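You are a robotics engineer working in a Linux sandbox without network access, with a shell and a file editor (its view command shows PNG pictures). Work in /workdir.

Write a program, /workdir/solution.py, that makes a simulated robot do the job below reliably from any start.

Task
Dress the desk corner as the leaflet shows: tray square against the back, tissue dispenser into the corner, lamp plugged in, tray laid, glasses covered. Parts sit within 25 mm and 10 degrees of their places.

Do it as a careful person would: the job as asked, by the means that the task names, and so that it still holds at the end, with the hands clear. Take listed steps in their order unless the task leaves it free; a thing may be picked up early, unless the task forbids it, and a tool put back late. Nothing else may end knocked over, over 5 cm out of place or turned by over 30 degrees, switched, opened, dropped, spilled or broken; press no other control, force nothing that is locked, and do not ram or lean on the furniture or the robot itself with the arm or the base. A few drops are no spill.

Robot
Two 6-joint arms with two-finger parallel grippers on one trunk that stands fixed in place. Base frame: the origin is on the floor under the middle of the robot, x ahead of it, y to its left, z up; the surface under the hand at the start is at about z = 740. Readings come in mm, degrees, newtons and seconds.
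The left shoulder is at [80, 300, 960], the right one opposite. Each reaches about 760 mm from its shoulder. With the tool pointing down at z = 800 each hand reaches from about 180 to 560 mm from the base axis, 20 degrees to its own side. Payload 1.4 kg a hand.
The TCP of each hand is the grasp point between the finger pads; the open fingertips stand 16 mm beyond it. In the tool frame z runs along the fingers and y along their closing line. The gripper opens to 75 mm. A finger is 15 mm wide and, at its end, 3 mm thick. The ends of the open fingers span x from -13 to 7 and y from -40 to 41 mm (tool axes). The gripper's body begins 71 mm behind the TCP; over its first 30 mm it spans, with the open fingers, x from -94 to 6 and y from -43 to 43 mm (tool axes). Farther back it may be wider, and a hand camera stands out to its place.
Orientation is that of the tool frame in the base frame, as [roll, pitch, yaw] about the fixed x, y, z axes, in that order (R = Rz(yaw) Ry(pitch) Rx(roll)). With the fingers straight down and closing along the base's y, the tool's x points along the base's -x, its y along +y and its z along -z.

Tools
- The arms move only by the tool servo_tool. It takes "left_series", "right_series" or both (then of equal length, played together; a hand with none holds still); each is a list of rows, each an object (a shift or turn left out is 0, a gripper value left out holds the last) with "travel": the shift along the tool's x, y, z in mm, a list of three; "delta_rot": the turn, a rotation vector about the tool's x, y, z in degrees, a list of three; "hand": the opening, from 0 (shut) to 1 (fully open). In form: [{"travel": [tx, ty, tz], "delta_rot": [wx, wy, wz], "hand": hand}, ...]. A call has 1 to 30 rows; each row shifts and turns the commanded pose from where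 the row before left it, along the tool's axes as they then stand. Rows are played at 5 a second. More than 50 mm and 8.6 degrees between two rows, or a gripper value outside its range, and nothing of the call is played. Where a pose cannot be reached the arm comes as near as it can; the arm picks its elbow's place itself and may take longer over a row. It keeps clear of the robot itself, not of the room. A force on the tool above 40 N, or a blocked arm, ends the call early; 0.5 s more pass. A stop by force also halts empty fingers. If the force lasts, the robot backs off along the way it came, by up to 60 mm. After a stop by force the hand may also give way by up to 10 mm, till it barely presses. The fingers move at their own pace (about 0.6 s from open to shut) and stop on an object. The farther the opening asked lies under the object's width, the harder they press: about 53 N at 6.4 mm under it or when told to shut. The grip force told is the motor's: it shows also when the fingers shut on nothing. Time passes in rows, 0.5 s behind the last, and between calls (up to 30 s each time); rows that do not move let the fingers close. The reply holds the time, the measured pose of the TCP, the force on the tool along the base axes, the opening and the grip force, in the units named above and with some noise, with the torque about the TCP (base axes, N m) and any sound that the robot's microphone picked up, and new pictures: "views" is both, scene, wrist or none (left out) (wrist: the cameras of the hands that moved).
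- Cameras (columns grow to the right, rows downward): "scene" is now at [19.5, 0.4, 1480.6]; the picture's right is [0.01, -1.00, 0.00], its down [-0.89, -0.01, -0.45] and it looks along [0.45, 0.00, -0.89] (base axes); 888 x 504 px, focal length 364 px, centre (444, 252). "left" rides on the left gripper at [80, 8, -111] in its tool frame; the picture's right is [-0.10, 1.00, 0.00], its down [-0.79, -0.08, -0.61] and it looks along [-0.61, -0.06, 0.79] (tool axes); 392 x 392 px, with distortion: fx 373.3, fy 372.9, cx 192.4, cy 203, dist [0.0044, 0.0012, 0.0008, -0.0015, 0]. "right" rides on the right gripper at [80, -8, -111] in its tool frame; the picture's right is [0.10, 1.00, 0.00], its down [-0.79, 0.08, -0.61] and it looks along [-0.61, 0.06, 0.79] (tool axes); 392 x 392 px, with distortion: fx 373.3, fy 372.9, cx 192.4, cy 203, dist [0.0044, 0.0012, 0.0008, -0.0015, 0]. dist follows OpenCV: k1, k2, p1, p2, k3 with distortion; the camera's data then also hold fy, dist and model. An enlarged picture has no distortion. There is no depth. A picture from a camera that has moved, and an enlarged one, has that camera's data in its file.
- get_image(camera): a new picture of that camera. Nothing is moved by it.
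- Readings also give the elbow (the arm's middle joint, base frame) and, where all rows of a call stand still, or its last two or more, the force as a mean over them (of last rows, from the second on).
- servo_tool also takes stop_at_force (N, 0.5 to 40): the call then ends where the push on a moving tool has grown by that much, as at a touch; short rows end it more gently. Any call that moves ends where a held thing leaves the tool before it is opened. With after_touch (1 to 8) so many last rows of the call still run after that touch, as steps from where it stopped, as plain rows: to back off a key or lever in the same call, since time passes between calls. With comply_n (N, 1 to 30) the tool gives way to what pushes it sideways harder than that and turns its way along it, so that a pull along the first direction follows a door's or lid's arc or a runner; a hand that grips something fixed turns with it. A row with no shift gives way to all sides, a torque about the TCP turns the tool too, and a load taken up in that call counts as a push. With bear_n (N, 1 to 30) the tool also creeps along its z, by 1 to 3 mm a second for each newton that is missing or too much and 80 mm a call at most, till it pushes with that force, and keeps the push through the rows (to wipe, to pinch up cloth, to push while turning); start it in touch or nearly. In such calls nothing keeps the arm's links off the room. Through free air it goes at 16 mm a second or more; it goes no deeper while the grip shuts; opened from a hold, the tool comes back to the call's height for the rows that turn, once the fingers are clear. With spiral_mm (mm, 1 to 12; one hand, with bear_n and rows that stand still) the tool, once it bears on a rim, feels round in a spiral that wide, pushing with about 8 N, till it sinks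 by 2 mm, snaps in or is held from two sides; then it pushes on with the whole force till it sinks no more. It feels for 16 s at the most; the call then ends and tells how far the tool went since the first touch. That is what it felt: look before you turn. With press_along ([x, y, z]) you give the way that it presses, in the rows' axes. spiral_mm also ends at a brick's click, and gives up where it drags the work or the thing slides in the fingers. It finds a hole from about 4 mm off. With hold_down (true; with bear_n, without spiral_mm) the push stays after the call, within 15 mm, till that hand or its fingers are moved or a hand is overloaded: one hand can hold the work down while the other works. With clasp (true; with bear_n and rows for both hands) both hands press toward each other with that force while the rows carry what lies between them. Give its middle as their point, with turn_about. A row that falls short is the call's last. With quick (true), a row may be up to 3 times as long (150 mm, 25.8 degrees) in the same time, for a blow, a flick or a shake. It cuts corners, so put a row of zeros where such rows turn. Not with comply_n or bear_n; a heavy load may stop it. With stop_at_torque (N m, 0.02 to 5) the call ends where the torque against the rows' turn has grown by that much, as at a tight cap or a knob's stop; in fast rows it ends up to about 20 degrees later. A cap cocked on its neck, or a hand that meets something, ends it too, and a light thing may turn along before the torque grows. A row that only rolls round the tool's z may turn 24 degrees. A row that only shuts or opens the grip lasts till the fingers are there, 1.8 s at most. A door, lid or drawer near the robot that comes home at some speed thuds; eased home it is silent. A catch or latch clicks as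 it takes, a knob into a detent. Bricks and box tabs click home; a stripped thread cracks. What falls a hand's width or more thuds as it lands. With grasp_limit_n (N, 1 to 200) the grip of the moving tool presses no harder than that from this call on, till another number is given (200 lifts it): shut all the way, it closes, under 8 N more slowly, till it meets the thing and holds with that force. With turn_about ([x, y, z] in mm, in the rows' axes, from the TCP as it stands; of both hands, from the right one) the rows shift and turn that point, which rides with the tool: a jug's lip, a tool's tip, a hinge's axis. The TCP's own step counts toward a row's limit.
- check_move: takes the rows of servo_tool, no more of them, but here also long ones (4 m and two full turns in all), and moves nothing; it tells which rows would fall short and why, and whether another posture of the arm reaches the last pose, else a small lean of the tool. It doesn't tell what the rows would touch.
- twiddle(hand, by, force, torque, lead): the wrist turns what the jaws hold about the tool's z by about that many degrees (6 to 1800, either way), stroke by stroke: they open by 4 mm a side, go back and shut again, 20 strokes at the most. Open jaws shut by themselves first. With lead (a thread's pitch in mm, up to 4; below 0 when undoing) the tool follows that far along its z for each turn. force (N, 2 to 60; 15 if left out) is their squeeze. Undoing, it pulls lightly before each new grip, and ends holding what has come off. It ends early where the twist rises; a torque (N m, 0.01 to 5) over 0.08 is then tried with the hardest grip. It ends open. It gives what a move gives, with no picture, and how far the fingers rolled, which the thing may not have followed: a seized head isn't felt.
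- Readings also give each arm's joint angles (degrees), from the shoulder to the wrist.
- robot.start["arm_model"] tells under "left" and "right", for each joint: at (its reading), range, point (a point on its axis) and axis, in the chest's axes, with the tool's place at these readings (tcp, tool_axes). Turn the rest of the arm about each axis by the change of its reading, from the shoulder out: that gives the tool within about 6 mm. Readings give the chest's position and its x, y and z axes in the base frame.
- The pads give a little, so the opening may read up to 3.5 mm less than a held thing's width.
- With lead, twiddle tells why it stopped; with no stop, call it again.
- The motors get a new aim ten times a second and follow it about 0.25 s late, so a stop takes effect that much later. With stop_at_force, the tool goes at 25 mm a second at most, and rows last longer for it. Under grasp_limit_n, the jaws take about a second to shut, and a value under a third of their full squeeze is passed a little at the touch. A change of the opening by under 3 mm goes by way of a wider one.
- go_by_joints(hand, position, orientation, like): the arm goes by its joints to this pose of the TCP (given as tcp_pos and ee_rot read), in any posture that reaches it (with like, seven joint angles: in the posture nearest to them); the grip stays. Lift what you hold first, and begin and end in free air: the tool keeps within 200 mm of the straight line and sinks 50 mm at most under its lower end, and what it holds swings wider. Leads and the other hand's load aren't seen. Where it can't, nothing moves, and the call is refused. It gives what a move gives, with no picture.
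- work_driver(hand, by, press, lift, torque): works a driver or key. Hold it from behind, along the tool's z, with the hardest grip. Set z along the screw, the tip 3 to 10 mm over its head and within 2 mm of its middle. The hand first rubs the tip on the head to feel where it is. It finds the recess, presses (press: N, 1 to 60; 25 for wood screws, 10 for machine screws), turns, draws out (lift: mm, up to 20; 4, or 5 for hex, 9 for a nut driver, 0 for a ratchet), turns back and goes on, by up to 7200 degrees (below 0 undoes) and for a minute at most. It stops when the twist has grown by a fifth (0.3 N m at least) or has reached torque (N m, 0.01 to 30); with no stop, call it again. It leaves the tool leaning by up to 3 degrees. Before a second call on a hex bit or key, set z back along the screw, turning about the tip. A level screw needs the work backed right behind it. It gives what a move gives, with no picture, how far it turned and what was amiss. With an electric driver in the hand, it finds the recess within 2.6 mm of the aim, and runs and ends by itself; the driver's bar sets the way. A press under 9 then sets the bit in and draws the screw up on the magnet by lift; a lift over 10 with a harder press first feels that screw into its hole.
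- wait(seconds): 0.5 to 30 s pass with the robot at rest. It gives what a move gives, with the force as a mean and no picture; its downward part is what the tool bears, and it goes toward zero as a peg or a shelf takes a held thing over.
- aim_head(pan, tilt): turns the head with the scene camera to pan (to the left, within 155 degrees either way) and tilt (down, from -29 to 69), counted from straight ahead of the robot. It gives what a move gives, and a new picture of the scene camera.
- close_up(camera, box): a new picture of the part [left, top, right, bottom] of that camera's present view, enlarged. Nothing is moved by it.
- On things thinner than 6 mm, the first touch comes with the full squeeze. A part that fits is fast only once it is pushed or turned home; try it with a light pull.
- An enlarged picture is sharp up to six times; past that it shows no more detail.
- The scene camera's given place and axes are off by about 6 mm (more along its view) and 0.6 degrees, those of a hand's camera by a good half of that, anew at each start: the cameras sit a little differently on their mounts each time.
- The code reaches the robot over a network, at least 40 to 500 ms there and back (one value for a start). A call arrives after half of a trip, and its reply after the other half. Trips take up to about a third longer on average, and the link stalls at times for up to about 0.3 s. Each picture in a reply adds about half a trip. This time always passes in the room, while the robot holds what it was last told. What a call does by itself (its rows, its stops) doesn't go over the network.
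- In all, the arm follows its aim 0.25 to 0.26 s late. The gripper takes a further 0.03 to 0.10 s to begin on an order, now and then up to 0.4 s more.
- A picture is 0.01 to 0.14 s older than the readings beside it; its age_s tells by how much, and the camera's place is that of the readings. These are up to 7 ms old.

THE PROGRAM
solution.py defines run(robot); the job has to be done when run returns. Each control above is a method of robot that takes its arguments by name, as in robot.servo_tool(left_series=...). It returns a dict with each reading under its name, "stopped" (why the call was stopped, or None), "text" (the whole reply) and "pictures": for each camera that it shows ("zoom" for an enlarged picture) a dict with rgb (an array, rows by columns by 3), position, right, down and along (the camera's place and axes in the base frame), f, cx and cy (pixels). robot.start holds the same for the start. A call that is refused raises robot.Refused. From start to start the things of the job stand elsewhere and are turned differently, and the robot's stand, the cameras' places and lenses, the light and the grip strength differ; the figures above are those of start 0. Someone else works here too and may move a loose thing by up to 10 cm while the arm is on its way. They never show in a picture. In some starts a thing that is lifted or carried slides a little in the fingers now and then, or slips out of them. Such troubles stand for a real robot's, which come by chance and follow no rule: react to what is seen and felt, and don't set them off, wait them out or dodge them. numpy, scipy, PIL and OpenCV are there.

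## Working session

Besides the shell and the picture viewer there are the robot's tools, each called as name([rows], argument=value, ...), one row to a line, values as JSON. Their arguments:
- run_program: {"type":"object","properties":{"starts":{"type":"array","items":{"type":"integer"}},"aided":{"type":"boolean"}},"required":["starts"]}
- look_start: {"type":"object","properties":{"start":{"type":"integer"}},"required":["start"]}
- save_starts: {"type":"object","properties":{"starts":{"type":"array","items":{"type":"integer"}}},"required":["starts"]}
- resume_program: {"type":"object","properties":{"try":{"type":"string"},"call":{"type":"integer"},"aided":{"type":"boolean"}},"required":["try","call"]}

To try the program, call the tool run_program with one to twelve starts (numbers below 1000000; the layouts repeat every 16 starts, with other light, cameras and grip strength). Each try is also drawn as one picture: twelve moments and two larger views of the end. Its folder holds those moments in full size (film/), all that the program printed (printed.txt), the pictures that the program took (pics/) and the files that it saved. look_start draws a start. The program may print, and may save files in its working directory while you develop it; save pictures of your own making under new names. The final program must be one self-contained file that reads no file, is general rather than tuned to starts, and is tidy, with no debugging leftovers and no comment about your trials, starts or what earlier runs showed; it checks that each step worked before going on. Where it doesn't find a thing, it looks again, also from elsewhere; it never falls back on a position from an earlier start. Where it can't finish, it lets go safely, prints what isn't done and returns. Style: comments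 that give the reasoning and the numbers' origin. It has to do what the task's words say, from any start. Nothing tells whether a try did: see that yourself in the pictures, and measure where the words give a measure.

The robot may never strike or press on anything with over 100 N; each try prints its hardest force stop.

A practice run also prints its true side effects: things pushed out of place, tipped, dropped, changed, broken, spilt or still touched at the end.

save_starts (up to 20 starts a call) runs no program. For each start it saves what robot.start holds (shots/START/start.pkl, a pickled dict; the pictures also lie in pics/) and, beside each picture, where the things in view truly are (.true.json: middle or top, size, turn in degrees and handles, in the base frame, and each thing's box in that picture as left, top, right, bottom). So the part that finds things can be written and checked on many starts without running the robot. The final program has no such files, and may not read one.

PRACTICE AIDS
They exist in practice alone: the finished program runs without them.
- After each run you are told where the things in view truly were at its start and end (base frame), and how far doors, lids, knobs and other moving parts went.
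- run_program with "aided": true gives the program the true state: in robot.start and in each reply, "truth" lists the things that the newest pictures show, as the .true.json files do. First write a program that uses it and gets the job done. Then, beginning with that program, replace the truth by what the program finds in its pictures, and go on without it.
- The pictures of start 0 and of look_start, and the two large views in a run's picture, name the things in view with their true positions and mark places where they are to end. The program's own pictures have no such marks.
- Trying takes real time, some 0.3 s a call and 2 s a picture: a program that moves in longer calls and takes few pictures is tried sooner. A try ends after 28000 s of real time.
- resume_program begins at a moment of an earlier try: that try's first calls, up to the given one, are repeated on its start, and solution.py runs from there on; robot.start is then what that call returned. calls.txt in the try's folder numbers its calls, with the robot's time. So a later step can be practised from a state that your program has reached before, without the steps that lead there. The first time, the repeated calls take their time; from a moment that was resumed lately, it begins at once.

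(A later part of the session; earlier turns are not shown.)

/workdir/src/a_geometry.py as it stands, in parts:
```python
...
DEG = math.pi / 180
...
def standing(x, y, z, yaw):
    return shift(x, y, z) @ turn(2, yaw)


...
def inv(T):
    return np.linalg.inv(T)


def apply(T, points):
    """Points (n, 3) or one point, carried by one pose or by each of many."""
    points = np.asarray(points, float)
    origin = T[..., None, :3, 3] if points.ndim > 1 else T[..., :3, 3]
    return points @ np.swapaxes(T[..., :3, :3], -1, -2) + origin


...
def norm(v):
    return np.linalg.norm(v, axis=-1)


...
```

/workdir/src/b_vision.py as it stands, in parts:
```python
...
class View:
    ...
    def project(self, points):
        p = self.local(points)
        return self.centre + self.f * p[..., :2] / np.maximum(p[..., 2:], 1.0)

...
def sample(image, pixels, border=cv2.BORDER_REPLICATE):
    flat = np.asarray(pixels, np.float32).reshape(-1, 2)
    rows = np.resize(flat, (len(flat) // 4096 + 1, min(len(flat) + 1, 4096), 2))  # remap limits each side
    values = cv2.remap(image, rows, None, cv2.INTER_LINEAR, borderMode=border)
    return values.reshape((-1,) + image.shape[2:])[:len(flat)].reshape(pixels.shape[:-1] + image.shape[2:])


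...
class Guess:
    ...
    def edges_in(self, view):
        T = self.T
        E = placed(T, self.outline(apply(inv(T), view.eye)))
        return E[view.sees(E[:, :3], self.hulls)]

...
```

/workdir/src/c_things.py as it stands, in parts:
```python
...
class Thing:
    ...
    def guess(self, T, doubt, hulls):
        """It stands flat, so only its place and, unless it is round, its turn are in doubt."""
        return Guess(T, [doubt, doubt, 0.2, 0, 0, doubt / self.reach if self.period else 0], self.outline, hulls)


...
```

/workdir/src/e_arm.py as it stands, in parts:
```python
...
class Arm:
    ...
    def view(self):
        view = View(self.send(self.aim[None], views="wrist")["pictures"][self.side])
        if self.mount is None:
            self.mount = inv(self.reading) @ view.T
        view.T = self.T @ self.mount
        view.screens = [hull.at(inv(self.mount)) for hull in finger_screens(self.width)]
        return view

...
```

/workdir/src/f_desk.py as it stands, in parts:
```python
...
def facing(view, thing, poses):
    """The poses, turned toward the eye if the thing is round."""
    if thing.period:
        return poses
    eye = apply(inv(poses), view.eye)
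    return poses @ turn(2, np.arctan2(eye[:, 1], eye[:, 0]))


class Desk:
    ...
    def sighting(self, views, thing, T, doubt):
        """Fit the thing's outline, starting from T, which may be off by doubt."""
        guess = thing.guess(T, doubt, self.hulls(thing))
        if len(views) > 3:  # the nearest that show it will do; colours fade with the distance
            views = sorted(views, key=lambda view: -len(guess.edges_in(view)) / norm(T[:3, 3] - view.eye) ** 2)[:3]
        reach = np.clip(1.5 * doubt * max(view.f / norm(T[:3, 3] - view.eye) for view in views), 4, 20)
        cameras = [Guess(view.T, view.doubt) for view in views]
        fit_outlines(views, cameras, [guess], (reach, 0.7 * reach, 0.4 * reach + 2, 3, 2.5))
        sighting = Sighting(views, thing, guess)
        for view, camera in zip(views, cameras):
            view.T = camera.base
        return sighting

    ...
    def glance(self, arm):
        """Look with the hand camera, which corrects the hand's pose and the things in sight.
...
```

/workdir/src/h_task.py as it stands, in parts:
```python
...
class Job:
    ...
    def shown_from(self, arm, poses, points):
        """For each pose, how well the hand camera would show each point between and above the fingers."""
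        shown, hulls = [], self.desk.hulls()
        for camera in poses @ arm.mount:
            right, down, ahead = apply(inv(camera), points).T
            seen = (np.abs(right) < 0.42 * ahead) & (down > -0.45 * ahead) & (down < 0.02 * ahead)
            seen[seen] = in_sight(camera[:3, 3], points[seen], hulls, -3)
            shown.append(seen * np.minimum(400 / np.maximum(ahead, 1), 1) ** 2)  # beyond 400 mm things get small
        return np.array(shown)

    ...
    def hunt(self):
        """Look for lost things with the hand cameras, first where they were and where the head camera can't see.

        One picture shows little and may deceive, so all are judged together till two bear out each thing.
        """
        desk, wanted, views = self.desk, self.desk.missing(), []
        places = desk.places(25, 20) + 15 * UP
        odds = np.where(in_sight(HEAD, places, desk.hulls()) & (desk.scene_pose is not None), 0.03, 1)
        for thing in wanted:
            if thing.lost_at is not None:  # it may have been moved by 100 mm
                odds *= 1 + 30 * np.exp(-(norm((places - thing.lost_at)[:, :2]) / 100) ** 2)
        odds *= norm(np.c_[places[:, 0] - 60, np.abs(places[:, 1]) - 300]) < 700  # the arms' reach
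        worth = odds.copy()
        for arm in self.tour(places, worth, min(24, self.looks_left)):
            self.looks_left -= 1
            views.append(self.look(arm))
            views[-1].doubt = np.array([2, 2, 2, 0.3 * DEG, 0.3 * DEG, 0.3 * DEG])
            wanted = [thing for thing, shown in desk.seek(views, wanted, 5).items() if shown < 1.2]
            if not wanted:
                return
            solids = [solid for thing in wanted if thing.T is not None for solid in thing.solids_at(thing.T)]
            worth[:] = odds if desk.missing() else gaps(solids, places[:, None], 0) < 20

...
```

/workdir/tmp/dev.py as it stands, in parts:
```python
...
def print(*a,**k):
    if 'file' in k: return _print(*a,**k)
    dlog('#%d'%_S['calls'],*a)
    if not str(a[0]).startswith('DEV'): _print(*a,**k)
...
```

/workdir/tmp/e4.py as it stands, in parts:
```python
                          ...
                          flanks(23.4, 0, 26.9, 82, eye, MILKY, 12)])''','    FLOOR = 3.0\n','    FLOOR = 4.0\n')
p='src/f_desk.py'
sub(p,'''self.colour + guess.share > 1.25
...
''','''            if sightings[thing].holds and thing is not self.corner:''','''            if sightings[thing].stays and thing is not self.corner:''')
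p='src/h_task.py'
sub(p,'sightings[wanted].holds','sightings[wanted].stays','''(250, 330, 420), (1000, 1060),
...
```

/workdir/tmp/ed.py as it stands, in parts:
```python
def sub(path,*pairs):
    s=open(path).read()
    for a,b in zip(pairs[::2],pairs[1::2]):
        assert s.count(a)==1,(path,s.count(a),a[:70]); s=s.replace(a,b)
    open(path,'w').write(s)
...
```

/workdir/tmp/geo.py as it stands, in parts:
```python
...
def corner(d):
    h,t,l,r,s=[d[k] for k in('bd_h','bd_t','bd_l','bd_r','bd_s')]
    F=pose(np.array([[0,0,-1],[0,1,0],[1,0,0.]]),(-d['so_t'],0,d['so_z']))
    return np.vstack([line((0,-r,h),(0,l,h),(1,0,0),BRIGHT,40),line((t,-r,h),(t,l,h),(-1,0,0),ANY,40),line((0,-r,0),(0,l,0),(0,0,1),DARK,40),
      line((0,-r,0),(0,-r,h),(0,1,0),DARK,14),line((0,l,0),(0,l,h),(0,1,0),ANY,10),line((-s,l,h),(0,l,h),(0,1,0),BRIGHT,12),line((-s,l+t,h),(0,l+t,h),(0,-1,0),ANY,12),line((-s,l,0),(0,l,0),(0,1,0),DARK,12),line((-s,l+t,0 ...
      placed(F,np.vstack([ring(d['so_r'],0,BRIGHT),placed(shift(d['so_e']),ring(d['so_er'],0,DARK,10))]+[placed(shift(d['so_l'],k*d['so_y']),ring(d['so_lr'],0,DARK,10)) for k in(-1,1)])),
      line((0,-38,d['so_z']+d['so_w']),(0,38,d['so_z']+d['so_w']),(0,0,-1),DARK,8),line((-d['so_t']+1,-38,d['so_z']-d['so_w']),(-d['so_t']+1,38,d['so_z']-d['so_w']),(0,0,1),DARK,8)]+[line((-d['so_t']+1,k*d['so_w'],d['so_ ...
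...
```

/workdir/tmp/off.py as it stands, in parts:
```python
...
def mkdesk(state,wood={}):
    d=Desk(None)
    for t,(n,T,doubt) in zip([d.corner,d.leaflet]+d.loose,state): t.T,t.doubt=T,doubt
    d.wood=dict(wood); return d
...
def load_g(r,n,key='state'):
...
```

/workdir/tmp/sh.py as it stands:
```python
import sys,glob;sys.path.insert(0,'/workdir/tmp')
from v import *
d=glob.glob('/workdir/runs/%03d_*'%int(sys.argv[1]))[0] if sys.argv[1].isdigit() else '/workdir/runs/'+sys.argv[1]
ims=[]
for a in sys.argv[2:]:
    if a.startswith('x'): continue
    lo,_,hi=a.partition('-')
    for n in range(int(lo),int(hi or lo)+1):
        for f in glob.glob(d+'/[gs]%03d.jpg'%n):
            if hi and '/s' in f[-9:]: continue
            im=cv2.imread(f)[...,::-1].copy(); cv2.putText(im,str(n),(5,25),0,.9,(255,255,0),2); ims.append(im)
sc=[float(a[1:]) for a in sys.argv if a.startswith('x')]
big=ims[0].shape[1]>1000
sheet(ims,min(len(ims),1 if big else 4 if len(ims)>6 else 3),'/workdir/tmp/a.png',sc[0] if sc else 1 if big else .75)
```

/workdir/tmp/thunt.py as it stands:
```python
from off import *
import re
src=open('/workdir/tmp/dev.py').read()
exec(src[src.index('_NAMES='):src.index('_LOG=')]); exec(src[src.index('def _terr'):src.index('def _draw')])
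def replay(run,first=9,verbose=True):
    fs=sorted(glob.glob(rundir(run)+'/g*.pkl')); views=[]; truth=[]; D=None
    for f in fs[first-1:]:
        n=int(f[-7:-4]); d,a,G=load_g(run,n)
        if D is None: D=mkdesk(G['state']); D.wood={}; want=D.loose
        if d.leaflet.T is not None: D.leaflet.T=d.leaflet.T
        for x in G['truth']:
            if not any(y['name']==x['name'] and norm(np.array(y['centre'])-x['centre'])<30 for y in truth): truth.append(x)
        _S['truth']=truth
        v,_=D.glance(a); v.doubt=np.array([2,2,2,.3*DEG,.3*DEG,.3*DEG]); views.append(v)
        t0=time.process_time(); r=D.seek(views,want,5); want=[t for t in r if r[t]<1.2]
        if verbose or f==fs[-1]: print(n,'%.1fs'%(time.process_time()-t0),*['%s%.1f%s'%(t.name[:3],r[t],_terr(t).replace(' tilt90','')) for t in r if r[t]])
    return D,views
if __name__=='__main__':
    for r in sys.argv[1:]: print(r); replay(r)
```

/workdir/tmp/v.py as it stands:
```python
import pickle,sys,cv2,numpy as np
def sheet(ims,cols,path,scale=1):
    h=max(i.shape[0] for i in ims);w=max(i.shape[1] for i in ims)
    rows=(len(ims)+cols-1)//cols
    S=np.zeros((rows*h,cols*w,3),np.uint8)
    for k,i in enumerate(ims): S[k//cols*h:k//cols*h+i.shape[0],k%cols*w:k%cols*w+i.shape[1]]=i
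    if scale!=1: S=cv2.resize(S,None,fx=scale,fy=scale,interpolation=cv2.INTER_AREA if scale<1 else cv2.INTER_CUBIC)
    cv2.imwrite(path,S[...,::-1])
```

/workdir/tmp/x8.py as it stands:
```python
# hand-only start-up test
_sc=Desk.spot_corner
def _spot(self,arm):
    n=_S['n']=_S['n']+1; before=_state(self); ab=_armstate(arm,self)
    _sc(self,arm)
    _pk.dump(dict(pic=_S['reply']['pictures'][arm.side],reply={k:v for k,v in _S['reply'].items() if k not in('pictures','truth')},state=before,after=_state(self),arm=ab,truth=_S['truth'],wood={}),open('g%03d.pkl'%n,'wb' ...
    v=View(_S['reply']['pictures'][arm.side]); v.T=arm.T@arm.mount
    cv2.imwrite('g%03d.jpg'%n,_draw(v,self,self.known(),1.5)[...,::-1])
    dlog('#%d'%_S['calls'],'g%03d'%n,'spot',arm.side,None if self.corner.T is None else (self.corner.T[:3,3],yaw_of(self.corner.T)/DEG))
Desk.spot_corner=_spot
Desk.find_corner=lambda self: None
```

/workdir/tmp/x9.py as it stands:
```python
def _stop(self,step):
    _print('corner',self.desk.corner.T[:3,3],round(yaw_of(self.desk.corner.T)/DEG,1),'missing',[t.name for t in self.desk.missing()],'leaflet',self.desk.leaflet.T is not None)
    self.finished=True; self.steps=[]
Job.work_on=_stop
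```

```bash
cd /workdir; grep "seek" runs/047_start5/dev.txt | cut -c1-200 | sed 's/ tilt90//g' | head -14; python3 tmp/sh.py 047_start5 9-32 x0.5
```

```text
#38 seek 1 0.2s lea0.8[ 703. -429.]
#43 seek 1 1.9s tra0.0 tis0.3(-10,0,0,-1d) bot0.0 bot0.0 lam0.5(-142,-333,0,-11d) cov0.0 cov0.0 rem0.0 tum1.0(61,77,0) tum0.0
#45 seek 2 3.3s tra0.0 tis0.6(-11,2,0,-1d) bot0.0 bot0.0 lam1.0(-6,3,0,-1d) cov0.0 cov0.0 rem1.0(1,2,1,-2d) tum1.0(61,77,0) tum0.0
#47 seek 3 5.1s tra1.0(-8,-5,-0,-1d) tis0.6(-11,2,0,-1d) bot0.0 bot0.0 lam1.0(-6,3,0,-1d) cov1.6(-14,-5,1) cov0.0 rem1.0(1,2,1,-2d) tum2.0(62,93,-0) tum1.1(-14,-5,0)
#49 seek 4 4.4s tra1.4(-11,5,0,-1d) tis1.3(-11,1,-0,-1d) bot0.0 bot0.0 lam1.0(-6,3,0,-1d) cov0.0 rem1.0(1,2,1,-2d) tum1.9(-14,-9,0)
#51 seek 5 3.4s bot0.0 bot0.0 lam1.0(-6,3,0,-1d) cov0.0 rem1.0(1,2,1,-2d)
#53 seek 6 4.4s bot0.0 bot0.0 lam1.0(-6,3,0,-1d) cov0.0 rem2.0(-1,4,1,-2d)
#56 seek 7 4.6s bot0.0 bot0.0 lam1.0(-6,3,0,-1d) cov0.0
#58 seek 8 3.6s bot0.0 bot0.0 lam1.0(-6,3,0,-1d) cov0.0
#60 seek 9 3.6s bot0.0 bot0.0 lam2.0(-6,2,0,-0d) cov0.0
#62 seek 10 1.6s bot0.0 bot0.0 cov0.0
#64 seek 11 2.0s bot0.0 bot0.0 cov0.0
#69 seek 12 1.7s bot0.0 bot0.0 cov0.0
#71 seek 13 1.6s bot0.0 bot0.0 cov0.0
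```

View /workdir/tmp/a.png

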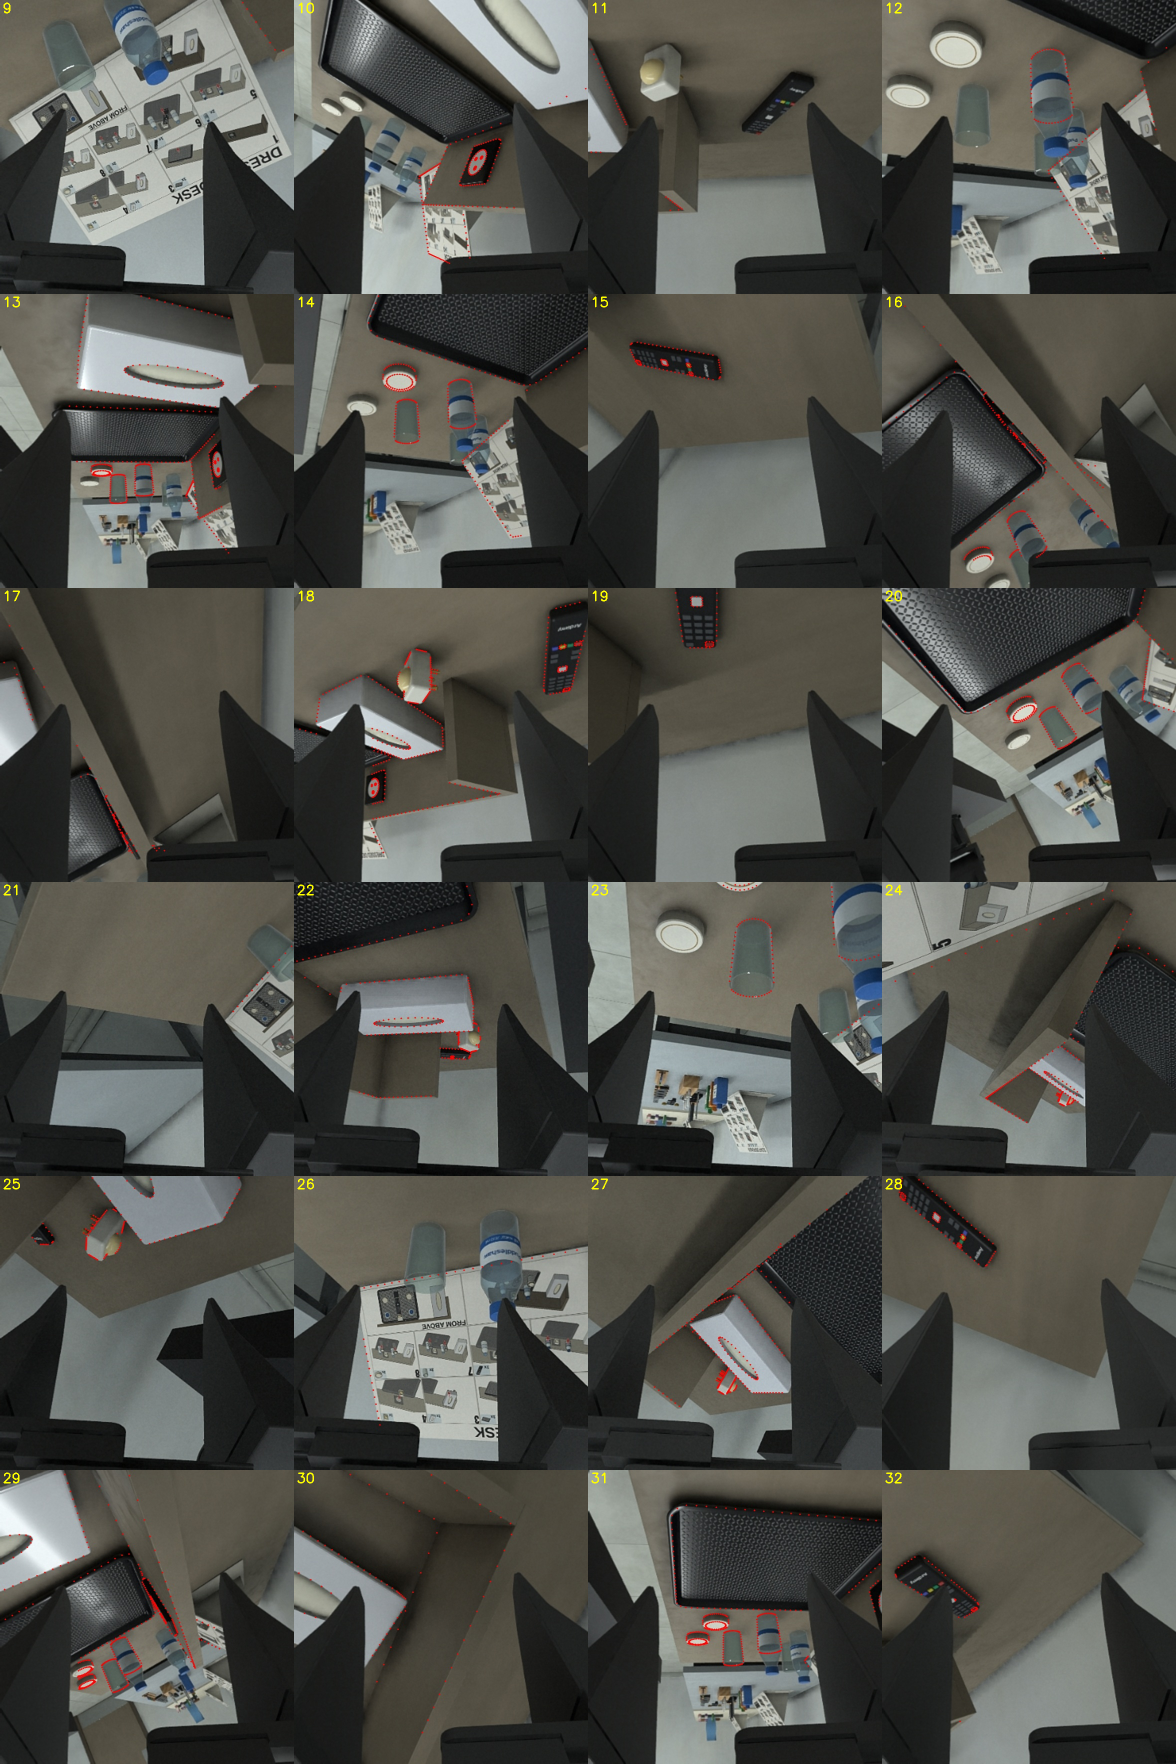

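```bash
cd /workdir/tmp; cat > t1.py <<'E'
from thunt import *
def views_of(run,ns):
    V={}
    for n in ns:
        d,a,G=load_g(run,n); v,_=d.glance(a); v.doubt=np.array([2,2,2,.3*DEG,.3*DEG,.3*DEG]); V[n]=v
    return V,G
V,G=views_of('047_start5',range(10,33))
D=mkdesk(G['after'],G['wood'])
for t in D.tumblers+D.covers: t.T=None
for t,p in ((D.bottles[0],(425-12,-257-5)),(D.bottles[0],(535-12,-365-5)),(D.covers[0],(262-14,-389-5))):
    T=standing(*p,740,0)
    for n,v in V.items():
        s=D.sighting([v],t,T,6)
        if s.visible>.2:
            P=facing(v,t,s.T[None])[0]; px=v.project(apply(P,t.samples[:1,:3])); 
            print(t.name,n,'d%.0f'%norm(v.eye-T[:3,3]),'%.2f/%.2f/%.1f'%(s.colour,s.guess.share,s.visible),(s.T-T)[:2,3],np.round((sample(v.shade,px)[0]-v.wood).astype(float),2).tolist(),np.round(v.wood.astype(float),2).tolist())
E
python3 t1.py | cut -c1-150
```

```text
bottle 10 d730 -0.14/0.85/0.8 [-1.6  0.7] [-0.05, -0.64, -0.05] [4.97, 0.13, 0.04]
bottle 12 d406 0.65/0.99/1.0 [-0.9  0.3] [-0.09, -0.9, -0.04] [4.89, 0.16, 0.04]
bottle 13 d827 -0.19/0.82/1.0 [-1.3  0.9] [-0.22, -0.6, -0.06] [4.93, 0.12, 0.04]
bottle 14 d575 0.63/0.97/1.0 [-2.  -3.5] [-0.16, -0.89, -0.04] [4.85, 0.16, 0.04]
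bottle 16 d609 0.01/0.97/0.3 [-1.1 -3.3] [-0.68, -0.15, -0.01] [4.67, 0.15, 0.04]
bottle 20 d566 0.05/1.00/0.3 [-1.9 -2.2] [-0.82, -0.12, -0.01] [4.94, 0.15, 0.04]
bottle 23 d352 0.65/0.98/0.8 [-1.8 -4.9] [-0.17, -1.0, -0.03] [4.93, 0.14, 0.04]
bottle 29 d737 -0.34/0.83/1.0 [-0.3  1.3] [0.02, -0.62, -0.06] [4.69, 0.15, 0.04]
bottle 31 d672 0.16/0.93/1.0 [-1.4 -3. ] [-0.23, -0.76, -0.05] [4.92, 0.14, 0.04]
bottle 10 d849 -0.20/0.98/1.0 [-1.7 -0.6] [-0.19, -0.67, -0.04] [4.97, 0.13, 0.04]
bottle 12 d531 0.24/0.78/1.0 [-0.3 -3.4] [-0.12, -0.84, -0.05] [4.89, 0.16, 0.04]
bottle 13 d946 -0.39/0.92/1.0 [-1.6  0.2] [-0.16, -0.56, -0.05] [4.93, 0.12, 0.04]
bottle 14 d705 0.23/0.82/1.0 [-3.1 -4.6] [-0.31, -0.92, -0.03] [4.85, 0.16, 0.04]
bottle 16 d680 0.37/0.97/0.3 [-0.1 -2.8] [-0.65, -0.16, -0.02] [4.67, 0.15, 0.04]
bottle 20 d690 0.10/0.99/0.8 [-2.7 -3.6] [-0.47, -0.88, -0.04] [4.94, 0.15, 0.04]
bottle 23 d468 0.42/0.77/0.4 [-2.1 -7.6] [-0.11, -0.9, -0.05] [4.93, 0.14, 0.04]
bottle 26 d404 0.41/0.96/0.4 [-3.2 -2.6] [-0.53, -0.24, -0.03] [4.79, 0.15, 0.04]
bottle 29 d828 0.10/0.86/1.0 [-0.7  0.8] [-0.13, -0.75, -0.05] [4.69, 0.15, 0.04]
bottle 31 d798 -0.24/0.85/0.9 [-2.8 -0.6] [-0.42, -0.84, -0.03] [4.92, 0.14, 0.04]
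cover 10 d854 0.60/0.23/0.9 [-1.1  0.7] [0.45, -0.08, -0.0] [4.97, 0.13, 0.04]
cover 12 d471 0.88/0.63/0.9 [-1.6  3.6] [0.19, -0.1, -0.01] [4.89, 0.16, 0.04]
cover 13 d953 0.57/0.23/1.0 [-0.9  0.7] [0.42, -0.07, -0.0] [4.93, 0.12, 0.04]
cover 14 d631 0.90/0.38/0.7 [-3.  -2.2] [0.44, -0.11, -0.0] [4.85, 0.16, 0.04]
cover 20 d673 0.74/0.24/1.0 [-2.1 -0.6] [0.35, -0.09, -0.0] [4.94, 0.15, 0.04]
cover 23 d397 1.00/0.77/1.0 [-3.1 -0.8] [0.08, -0.09, -0.0] [4.93, 0.14, 0.04]
cover 29 d898 0.54/0.26/0.9 [-0.2 -0.5] [0.4, -0.09, -0.0] [4.69, 0.15, 0.04]
cover 31 d778 0.70/0.26/1.0 [-2.  -0.3] [0.29, -0.08, -0.01] [4.92, 0.14, 0.04]
```

```bash
cd /workdir; cat > tmp/p.py <<'E'
from ed import *
sub('src/f_desk.py','''        if len(views) > 3:  # the nearest that show it will do; colours fade with the distance
            views = sorted(views, key=lambda view: -len(guess.edges_in(view)) / norm(T[:3, 3] - view.eye) ** 2)[:3]
''','''        if len(views) > 1:  # only the nearest that show it, as colours and fine edges fade with the distance
            merits = np.array([len(guess.edges_in(view)) / norm(T[:3, 3] - view.eye) ** 3 for view in views])
            views = [views[k] for k in np.argsort(-merits)[:3] if merits[k] >= 0.25 * merits.max()]
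''')
sub('src/h_task.py','''            shown.append(seen * np.minimum(400 / np.maximum(ahead, 1), 1) ** 2)  # beyond 400 mm things get small
''','''            shown.append(seen * np.minimum(420 / norm(points - camera[:3, 3]), 1) ** 5)  # farther off, they blur
''','''        odds *= norm(np.c_''','''        odds *= np.exp(-np.maximum(apply(inv(desk.corner.T), places)[:, 0], 0) / 100)  # few lie far behind the board
        odds *= norm(np.c_''')
E
PYTHONPATH=tmp python3 tmp/p.py; python3 tmp/build.py tmp/dev.py tmp/x8.py tmp/x9.py
```

```text
(no output)
```

run_program(starts=[3,5,8,9,10,11,12,13,14,15], aided=true)

```text
start 3: the program ran to its end; ended at 206 s after 71 calls; force stops 0; side effects: none; picture: runs/048_start3/film.png
truly, at the start (base frame, mm): guest tray middle [391.0, -9.0, 749.0], turned -95.0 degrees; tissue dispenser middle [359.0, 296.0, 769.0], turned -31.0 degrees; mini water bottle middle [421.0, -245.0, 808.0], turned -174.0 degrees; small tumbler middle [377.0, -492.0, 781.0], turned 132.0 degrees; glass cover middle [281.0, -263.0, 748.0], turned 105.0 degrees; mini water bottle middle [504.0, -350.0, 808.0], turned -107.0 degrees; small tumbler middle [384.0, -408.0, 781.0], turned -176.0 degrees; glass cover middle [291.0, -394.0, 748.0], turned -94.0 degrees; television handset middle [419.0, 492.0, 749.0], turned -49.0 degrees; plug-in lamp middle [279.0, 452.0, 771.0], turned -105.0 degrees
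truly, at the end (base frame, mm): guest tray middle [391.0, -9.0, 749.0], turned -95.0 degrees; tissue dispenser middle [359.0, 296.0, 769.0], turned -31.0 degrees; mini water bottle middle [421.0, -245.0, 808.0], turned -174.0 degrees; small tumbler middle [377.0, -492.0, 781.0], turned 132.0 degrees; glass cover middle [281.0, -263.0, 748.0], turned 105.0 degrees; mini water bottle middle [504.0, -350.0, 808.0], turned -107.0 degrees; small tumbler middle [384.0, -408.0, 781.0], turned -176.0 degrees; glass cover middle [291.0, -394.0, 748.0], turned -94.0 degrees; television handset middle [419.0, 492.0, 749.0], turned -49.0 degrees; plug-in lamp middle [279.0, 452.0, 771.0], turned -105.0 degrees
corner [562.7 -11.6 740. ] -0.1 missing [] leaflet True
The desk corner is dressed.
calls 71 cpu 36

start 5: the program ran to its end; ended at 302 s after 100 calls; force stops 0; side effects: none; picture: runs/048_start5/film.png
truly, at the start (base frame, mm): guest tray middle [388.0, -51.0, 749.0], turned -3.0 degrees; tissue dispenser middle [415.0, 240.0, 769.0], turned 168.0 degrees; mini water bottle middle [425.0, -257.0, 808.0], turned 17.0 degrees; small tumbler middle [353.0, -365.0, 781.0], turned -23.0 degrees; glass cover middle [305.0, -270.0, 748.0], turned -161.0 degrees; mini water bottle middle [535.0, -365.0, 808.0], turned -100.0 degrees; small tumbler middle [537.0, -462.0, 781.0], turned 3.0 degrees; glass cover middle [262.0, -389.0, 748.0], turned 87.0 degrees; television handset middle [490.0, 545.0, 749.0], turned -117.0 degrees; plug-in lamp middle [352.0, 396.0, 771.0], turned -67.0 degrees
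truly, at the end (base frame, mm): guest tray middle [388.0, -51.0, 749.0], turned -3.0 degrees; tissue dispenser middle [415.0, 240.0, 769.0], turned 168.0 degrees; mini water bottle middle [425.0, -257.0, 808.0], turned 17.0 degrees; small tumbler middle [353.0, -365.0, 781.0], turned -23.0 degrees; glass cover middle [305.0, -270.0, 748.0], turned -161.0 degrees; mini water bottle middle [535.0, -365.0, 808.0], turned -100.0 degrees; small tumbler middle [537.0, -462.0, 781.0], turned 3.0 degrees; glass cover middle [262.0, -389.0, 748.0], turned 87.0 degrees; television handset middle [490.0, 545.0, 749.0], turned -117.0 degrees; plug-in lamp middle [352.0, 396.0, 771.0], turned -67.0 degrees; leaflet middle [720.0, -419.0, 873.0], turned -82.0 degrees
corner [550.6 -17.  740. ] -1.1 missing [] leaflet False
The desk corner is dressed.
calls 100 cpu 40

start 8: the program ran to its end; ended at 232 s after 84 calls; force stops 0; side effects: none; picture: runs/048_start8/film.png
truly, at the start (base frame, mm): guest tray middle [403.0, 30.0, 749.0], turned 83.0 degrees; tissue dispenser middle [363.0, 349.0, 769.0], turned -3.0 degrees; mini water bottle middle [540.0, -239.0, 808.0], turned -99.0 degrees; small tumbler middle [370.0, -202.0, 781.0], turned -115.0 degrees; glass cover middle [381.0, -328.0, 748.0], turned -81.0 degrees; mini water bottle middle [490.0, -321.0, 808.0], turned -152.0 degrees; small tumbler middle [549.0, -430.0, 781.0], turned -10.0 degrees; glass cover middle [399.0, -421.0, 748.0], turned -4.0 degrees; television handset middle [410.0, 529.0, 749.0], turned 65.0 degrees; plug-in lamp middle [241.0, 492.0, 771.0], turned -90.0 degrees
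truly, at the end (base frame, mm): guest tray middle [403.0, 30.0, 749.0], turned 83.0 degrees; tissue dispenser middle [363.0, 349.0, 769.0], turned -3.0 degrees; mini water bottle middle [540.0, -239.0, 808.0], turned -99.0 degrees; small tumbler middle [370.0, -202.0, 781.0], turned -115.0 degrees; glass cover middle [381.0, -328.0, 748.0], turned -81.0 degrees; mini water bottle middle [490.0, -321.0, 808.0], turned -152.0 degrees; small tumbler middle [549.0, -430.0, 781.0], turned -10.0 degrees; glass cover middle [399.0, -421.0, 748.0], turned -4.0 degrees; television handset middle [410.0, 529.0, 749.0], turned 65.0 degrees; plug-in lamp middle [241.0, 492.0, 771.0], turned -90.0 degrees
corner [552.2  43.5 740. ] 0.2 missing [] leaflet False
The desk corner is dressed.
calls 84 cpu 33

start 9: the program ran to its end; ended at 214 s after 69 calls; force stops 0; side effects: none; picture: runs/048_start9/film.png
truly, at the start (base frame, mm): guest tray middle [328.0, 58.0, 749.0], turned 8.0 degrees; tissue dispenser middle [312.0, 349.0, 769.0], turned 38.0 degrees; mini water bottle middle [283.0, -262.0, 808.0], turned -1.0 degrees; small tumbler middle [365.0, -261.0, 781.0], turned 97.0 degrees; glass cover middle [300.0, -172.0, 748.0], turned -126.0 degrees; mini water bottle middle [408.0, -149.0, 808.0], turned 120.0 degrees; small tumbler middle [256.0, -397.0, 781.0], turned -66.0 degrees; glass cover middle [210.0, -306.0, 748.0], turned -177.0 degrees; television handset middle [431.0, 547.0, 749.0], turned 102.0 degrees; plug-in lamp middle [242.0, 578.0, 771.0], turned -108.0 degrees
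truly, at the end (base frame, mm): guest tray middle [328.0, 58.0, 749.0], turned 8.0 degrees; tissue dispenser middle [312.0, 349.0, 769.0], turned 38.0 degrees; mini water bottle middle [283.0, -262.0, 808.0], turned -1.0 degrees; small tumbler middle [365.0, -261.0, 781.0], turned 97.0 degrees; glass cover middle [300.0, -172.0, 748.0], turned -126.0 degrees; mini water bottle middle [408.0, -149.0, 808.0], turned 120.0 degrees; small tumbler middle [256.0, -397.0, 781.0], turned -66.0 degrees; glass cover middle [210.0, -306.0, 748.0], turned -177.0 degrees; television handset middle [431.0, 547.0, 749.0], turned 102.0 degrees; plug-in lamp middle [242.0, 578.0, 771.0], turned -108.0 degrees; leaflet middle [691.0, -256.0, 873.0], turned -86.0 degrees
corner [518.   90.7 740. ] 0.0 missing [] leaflet True
The desk corner is dressed.
calls 69 cpu 37

start 10: the program ran to its end; ended at 340 s after 113 calls; force stops 0; side effects: none; picture: runs/048_start10/film.png
truly, at the start (base frame, mm): guest tray middle [412.0, 54.0, 749.0], turned -93.0 degrees; tissue dispenser middle [367.0, 330.0, 769.0], turned 172.0 degrees; mini water bottle middle [485.0, -287.0, 808.0], turned -25.0 degrees; small tumbler middle [519.0, -420.0, 781.0], turned -9.0 degrees; glass cover middle [257.0, -202.0, 748.0], turned 139.0 degrees; mini water bottle middle [381.0, -426.0, 808.0], turned -75.0 degrees; small tumbler middle [294.0, -431.0, 781.0], turned 17.0 degrees; glass cover middle [358.0, -249.0, 748.0], turned -179.0 degrees; television handset middle [550.0, 539.0, 749.0], turned 88.0 degrees; plug-in lamp middle [338.0, 495.0, 771.0], turned -52.0 degrees
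truly, at the end (base frame, mm): guest tray middle [412.0, 54.0, 749.0], turned -93.0 degrees; tissue dispenser middle [367.0, 330.0, 769.0], turned 172.0 degrees; mini water bottle middle [485.0, -287.0, 808.0], turned -25.0 degrees; small tumbler middle [519.0, -420.0, 781.0], turned -9.0 degrees; glass cover middle [257.0, -202.0, 748.0], turned 139.0 degrees; mini water bottle middle [381.0, -426.0, 808.0], turned -75.0 degrees; small tumbler middle [294.0, -431.0, 781.0], turned 17.0 degrees; glass cover middle [358.0, -249.0, 748.0], turned -179.0 degrees; television handset middle [550.0, 539.0, 749.0], turned 88.0 degrees; plug-in lamp middle [338.0, 495.0, 771.0], turned -52.0 degrees
corner [555.9  31.6 740. ] -0.8 missing ['bottle'] leaflet True
The desk corner is dressed.
calls 113 cpu 46

start 11: the program ran to its end; ended at 393 s after 108 calls; force stops 0; side effects: none; picture: runs/048_start11/film.png
truly, at the start (base frame, mm): guest tray middle [327.0, -9.0, 749.0], turned -97.0 degrees; tissue dispenser middle [384.0, 288.0, 769.0], turned 151.0 degrees; mini water bottle middle [451.0, -437.0, 808.0], turned 155.0 degrees; small tumbler middle [349.0, -280.0, 781.0], turned 135.0 degrees; glass cover middle [222.0, -265.0, 748.0], turned 8.0 degrees; mini water bottle middle [581.0, -150.0, 808.0], turned 110.0 degrees; small tumbler middle [355.0, -446.0, 781.0], turned -109.0 degrees; glass cover middle [259.0, -374.0, 748.0], turned 153.0 degrees; television handset middle [463.0, 493.0, 749.0], turned 76.0 degrees; plug-in lamp middle [219.0, 463.0, 771.0], turned -116.0 degrees
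truly, at the end (base frame, mm): guest tray middle [327.0, -9.0, 749.0], turned -97.0 degrees; tissue dispenser middle [384.0, 288.0, 769.0], turned 151.0 degrees; mini water bottle middle [451.0, -437.0, 808.0], turned 155.0 degrees; small tumbler middle [349.0, -280.0, 781.0], turned 135.0 degrees; glass cover middle [222.0, -265.0, 748.0], turned 8.0 degrees; mini water bottle middle [581.0, -150.0, 808.0], turned 110.0 degrees; small tumbler middle [355.0, -446.0, 781.0], turned -109.0 degrees; glass cover middle [259.0, -374.0, 748.0], turned 153.0 degrees; television handset middle [463.0, 493.0, 749.0], turned 76.0 degrees; plug-in lamp middle [219.0, 463.0, 771.0], turned -116.0 degrees
corner [515.7 -13.1 740. ] -0.4 missing [] leaflet True
The desk corner is dressed.
calls 108 cpu 87

start 12: the program ran to its end; ended at 273 s after 85 calls; force stops 0; side effects: none; picture: runs/048_start12/film.png
truly, at the start (base frame, mm): guest tray middle [413.0, -7.0, 749.0], turned -96.0 degrees; tissue dispenser middle [394.0, 272.0, 769.0], turned -10.0 degrees; mini water bottle middle [489.0, -287.0, 808.0], turned 166.0 degrees; small tumbler middle [474.0, -362.0, 781.0], turned 5.0 degrees; glass cover middle [367.0, -246.0, 748.0], turned 9.0 degrees; mini water bottle middle [442.0, -434.0, 808.0], turned -83.0 degrees; small tumbler middle [280.0, -456.0, 781.0], turned 41.0 degrees; glass cover middle [369.0, -339.0, 748.0], turned -75.0 degrees; television handset middle [509.0, 489.0, 749.0], turned -46.0 degrees; plug-in lamp middle [270.0, 421.0, 771.0], turned -58.0 degrees
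truly, at the end (base frame, mm): guest tray middle [413.0, -7.0, 749.0], turned -96.0 degrees; tissue dispenser middle [394.0, 272.0, 769.0], turned -10.0 degrees; mini water bottle middle [489.0, -287.0, 808.0], turned 166.0 degrees; small tumbler middle [474.0, -362.0, 781.0], turned 5.0 degrees; glass cover middle [367.0, -246.0, 748.0], turned 9.0 degrees; mini water bottle middle [442.0, -434.0, 808.0], turned -83.0 degrees; small tumbler middle [280.0, -456.0, 781.0], turned 41.0 degrees; glass cover middle [369.0, -339.0, 748.0], turned -75.0 degrees; television handset middle [509.0, 489.0, 749.0], turned -46.0 degrees; plug-in lamp middle [270.0, 421.0, 771.0], turned -58.0 degrees
corner [564.5 -19.6 740. ] -0.8 missing [] leaflet True
The desk corner is dressed.
calls 85 cpu 46

start 13: the program ran to its end; ended at 226 s after 75 calls; force stops 0; side effects: none; picture: runs/048_start13/film.png
truly, at the start (base frame, mm): guest tray middle [327.0, 69.0, 749.0], turned -95.0 degrees; tissue dispenser middle [368.0, 365.0, 769.0], turned -12.0 degrees; mini water bottle middle [426.0, -165.0, 808.0], turned -67.0 degrees; small tumbler middle [291.0, -353.0, 781.0], turned 57.0 degrees; glass cover middle [253.0, -173.0, 748.0], turned 26.0 degrees; mini water bottle middle [393.0, -256.0, 808.0], turned 119.0 degrees; small tumbler middle [486.0, -249.0, 781.0], turned -92.0 degrees; glass cover middle [225.0, -264.0, 748.0], turned -90.0 degrees; plug-in lamp middle [355.0, 612.0, 771.0], turned -89.0 degrees; leaflet middle [692.0, -260.0, 873.0], turned -82.0 degrees
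truly, at the end (base frame, mm): guest tray middle [327.0, 69.0, 749.0], turned -95.0 degrees; tissue dispenser middle [368.0, 365.0, 769.0], turned -12.0 degrees; small tumbler middle [291.0, -353.0, 781.0], turned 57.0 degrees; glass cover middle [253.0, -173.0, 748.0], turned 26.0 degrees; mini water bottle middle [393.0, -256.0, 808.0], turned 119.0 degrees; glass cover middle [225.0, -264.0, 748.0], turned -90.0 degrees; television handset middle [577.0, 601.0, 749.0], turned -169.0 degrees; plug-in lamp middle [355.0, 612.0, 771.0], turned -89.0 degrees; leaflet middle [692.0, -260.0, 873.0], turned -82.0 degrees
corner [515.6  91.3 740. ] -0.0 missing [] leaflet True
The desk corner is dressed.
calls 75 cpu 38

start 14: the program ran to its end; ended at 308 s after 93 calls; force stops 0; side effects: none; picture: runs/048_start14/film.png
truly, at the start (base frame, mm): guest tray middle [347.0, -18.0, 749.0], turned -97.0 degrees; tissue dispenser middle [381.0, 260.0, 769.0], turned 6.0 degrees; mini water bottle middle [495.0, -464.0, 808.0], turned -78.0 degrees; small tumbler middle [430.0, -274.0, 781.0], turned 136.0 degrees; glass cover middle [238.0, -294.0, 748.0], turned -61.0 degrees; mini water bottle middle [398.0, -464.0, 808.0], turned -66.0 degrees; small tumbler middle [275.0, -543.0, 781.0], turned -47.0 degrees; glass cover middle [338.0, -352.0, 748.0], turned -75.0 degrees; television handset middle [462.0, 454.0, 749.0], turned -160.0 degrees; plug-in lamp middle [202.0, 417.0, 771.0], turned -106.0 degrees; leaflet middle [669.0, -390.0, 873.0], turned -88.0 degrees
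truly, at the end (base frame, mm): guest tray middle [347.0, -18.0, 749.0], turned -97.0 degrees; tissue dispenser middle [381.0, 260.0, 769.0], turned 6.0 degrees; mini water bottle middle [495.0, -464.0, 808.0], turned -78.0 degrees; small tumbler middle [430.0, -274.0, 781.0], turned 136.0 degrees; glass cover middle [238.0, -294.0, 748.0], turned -61.0 degrees; mini water bottle middle [398.0, -464.0, 808.0], turned -66.0 degrees; small tumbler middle [275.0, -543.0, 781.0], turned -47.0 degrees; glass cover middle [338.0, -352.0, 748.0], turned -75.0 degrees; television handset middle [462.0, 454.0, 749.0], turned -160.0 degrees; plug-in lamp middle [202.0, 417.0, 771.0], turned -106.0 degrees
corner [521.3 -62.6 740. ] -0.1 missing [] leaflet True
The desk corner is dressed.
calls 93 cpu 46

start 15: the program ran to its end; ended at 233 s after 77 calls; force stops 0; side effects: none; picture: runs/048_start15/film.png
truly, at the start (base frame, mm): guest tray middle [441.0, 1.0, 749.0], turned 91.0 degrees; tissue dispenser middle [428.0, 278.0, 769.0], turned -176.0 degrees; mini water bottle middle [541.0, -280.0, 808.0], turned -20.0 degrees; small tumbler middle [404.0, -518.0, 781.0], turned -113.0 degrees; glass cover middle [351.0, -252.0, 748.0], turned -92.0 degrees; mini water bottle middle [449.0, -408.0, 808.0], turned -8.0 degrees; small tumbler middle [443.0, -266.0, 781.0], turned -171.0 degrees; glass cover middle [322.0, -333.0, 748.0], turned 4.0 degrees; television handset middle [512.0, 483.0, 749.0], turned -109.0 degrees; plug-in lamp middle [330.0, 453.0, 771.0], turned -91.0 degrees
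truly, at the end (base frame, mm): guest tray middle [441.0, 1.0, 749.0], turned 91.0 degrees; tissue dispenser middle [428.0, 278.0, 769.0], turned -176.0 degrees; mini water bottle middle [541.0, -280.0, 808.0], turned -20.0 degrees; small tumbler middle [404.0, -518.0, 781.0], turned -113.0 degrees; glass cover middle [351.0, -252.0, 748.0], turned -92.0 degrees; mini water bottle middle [449.0, -408.0, 808.0], turned -8.0 degrees; small tumbler middle [443.0, -266.0, 781.0], turned -171.0 degrees; glass cover middle [322.0, -333.0, 748.0], turned 4.0 degrees; television handset middle [512.0, 483.0, 749.0], turned -109.0 degrees; plug-in lamp middle [330.0, 453.0, 771.0], turned -91.0 degrees; leaflet middle [827.0, -376.0, 873.0], turned -85.0 degrees
corner [608.5 -13.9 740. ] -0.4 missing [] leaflet True
The desk corner is dressed.
calls 77 cpu 38
```

```bash
cd /workdir; for s in 10 11 14; do echo == $s; grep "seek" runs/048_start$s/dev.txt | sed 's/ tilt90//g;s/[a-z][a-z][a-z]0\.0//g;s/  */ /g;s/seek //' | cut -c1-170 | awk 'NR<=14 || NR%5==0'; done; python3 tmp/sh.py 048_start5 9-16 x0.5
```

```text
== 10
#40 1 0.3s 
#42 1 0.2s lea0.9[ 738. -384.]
#47 1 1.4s cov1.0(-9,-1,1) cov1.0(-10,-3,1) tum1.0(79,-9,-0) tum1.0(-9,-14,-0)
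#49 2 3.5s tra0.9(-4,-2,0,-2d) tis0.3(-4,-3,0,-0d) cov1.0(-9,-1,1) cov1.0(-10,-3,1) tum1.0(-7,-15,-0) 
#51 3 3.8s tra0.9(-4,-2,0,-2d) tis0.6(-3,-4,-0,-0d) lam1.0(2,-5,-0,-0d) cov1.0(-9,-1,1) cov1.0(-10,-3,1) rem1.0(4,-7,0,-1d) tum1.0(-7,-15,-0) 
#53 4 4.1s tra0.9(-4,-2,0,-2d) tis0.6(-3,-4,-0,-0d) lam1.0(2,-5,-0,-0d) cov1.0(-9,-1,1) cov1.0(-10,-3,1) rem2.0(2,-7,0,-1d) tum1.0(-7,-15,-0) 
#55 5 4.9s tra1.3(-2,-6,-0,-1d) tis0.6(-3,-4,-0,-0d) lam1.0(2,-5,-0,-0d) cov2.0(-10,-4,1) cov1.0(-9,-1,1) tum2.0(-42,123,0) 
#57 6 3.4s tis0.6(-3,-4,-0,-0d) bot1.9(-10,-8,0) lam1.0(2,-5,-0,-0d) cov1.0(-9,-1,1) tum1.9(-9,-13,0)
#60 7 3.0s tis1.4(-2,-4,0,-1d) lam2.0(2,-4,-0,-1d) cov1.0(-9,-1,1)
#64 8 0.5s cov1.0(-9,-1,1)
#67 9 0.6s cov1.0(-9,-1,1)
#69 10 1.0s cov1.0(-9,-1,1)
#74 11 0.7s cov1.0(-9,-1,1)
#77 12 0.6s cov1.0(-9,-1,1)
#79 13 0.8s cov1.0(-9,-1,1)
#91 18 0.3s 
#108 23 0.3s 
== 11
#40 1 0.2s lea0.5[ 676. -434.]
#46 1 1.8s tra0.8(8,-12,-0,-1d) tis0.5(-1,-6,0,7d) lam0.5(30,-861,0,109d) cov1.0(2,-5,1) tum1.0(4,-2,0) tum0.6(-2,-10,0)
#48 2 3.1s tra1.2(5,-9,-0,-1d) tis0.9(5,-4,0,-0d) lam0.5(30,-861,0,109d) cov1.0(2,-3,1) tum1.0(4,-2,0) tum0.6(-2,-10,0)
#51 3 2.7s tis0.9(5,-4,0,-0d) cov1.0(2,-3,1) tum1.3(0,-4,0) tum1.0(4,-2,0)
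#53 4 3.5s tis0.9(5,-4,0,-0d) cov1.0(2,-3,1) tum1.0(2,-2,0)
#55 5 4.4s tis1.8(5,-4,-0,-0d) lam0.6(4,-14,0,21d) cov1.0(2,-3,1) tum1.0(2,-2,0)
#60 6 2.8s lam0.6(4,-11,0,21d) cov1.0(2,-3,1) rem1.0(4,2,0,-1d) tum1.0(2,-2,0)
#62 7 3.6s lam0.6(4,-11,0,21d) cov1.0(2,-3,1) rem2.0(5,1,0,-1d) tum1.0(2,-2,0)
#64 8 3.8s cov1.0(2,-3,1) tum1.0(2,-2,0)
#67 9 3.7s cov1.7(1,-2,1) tum1.5(0,-1,0)
#70 10 2.7s 
#73 11 3.0s cov1.5(2,0,0)
#76 12 2.6s 
#79 13 2.5s 
#84 14 3.3s bot1.3(3,-4,1) 
#96 19 4.2s 
== 14
#40 1 0.3s 
#44 1 0.1s 
#46 1 0.1s 
#51 1 0.2s 
#53 1 0.2s lea0.5[ 675. -390.]
#59 1 1.9s tra0.3(-31,-27,-0,-89d) tum0.9(9,-4,0) 
#62 2 2.0s tra0.7(5,-3,0,-0d) tis0.7(9,-3,0,-1d) tum0.9(9,-4,0) 
#64 3 3.0s tra0.7(5,-3,0,-0d) tis0.7(9,-3,0,-1d) lam0.9(9,1,0,1d) tum0.9(9,-4,0) 
#67 4 3.6s tra0.7(5,-3,0,-0d) tis0.7(9,-3,0,-1d) lam0.9(9,1,0,1d) cov2.0(9,2,1) tum1.7(8,-2,0) tum2.0(9,-2,0)
#69 5 2.9s tra0.7(5,-3,0,-0d) tis1.1(8,-1,0,-1d) lam0.9(9,1,0,1d) rem1.1(10,2,1,-0d)
#71 6 4.2s tra1.2(14,-4,-0,0d) tis1.1(8,-1,0,-1d) lam0.9(9,1,0,1d) rem1.1(10,2,1,-0d)
#76 7 5.3s tra1.2(14,-4,-0,0d) tis1.1(8,-1,0,-1d) bot2.0(9,-2,0) bot1.7(10,-2,1) lam0.9(9,1,0,1d) rem1.1(10,2,1,-0d)
#79 8 5.2s tra1.2(14,-4,-0,0d) tis1.7(8,0,0,-0d) lam0.9(9,1,0,1d) rem1.1(10,2,1,-0d)
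#81 9 3.1s tra1.2(14,-4,-0,0d) lam1.5(8,1,0,1d) rem1.1(10,2,1,-0d)
#84 10 2.0s tra1.2(14,-4,-0,0d) cov1.9(9,-1,1) rem1.1(10,2,1,-0d)
```

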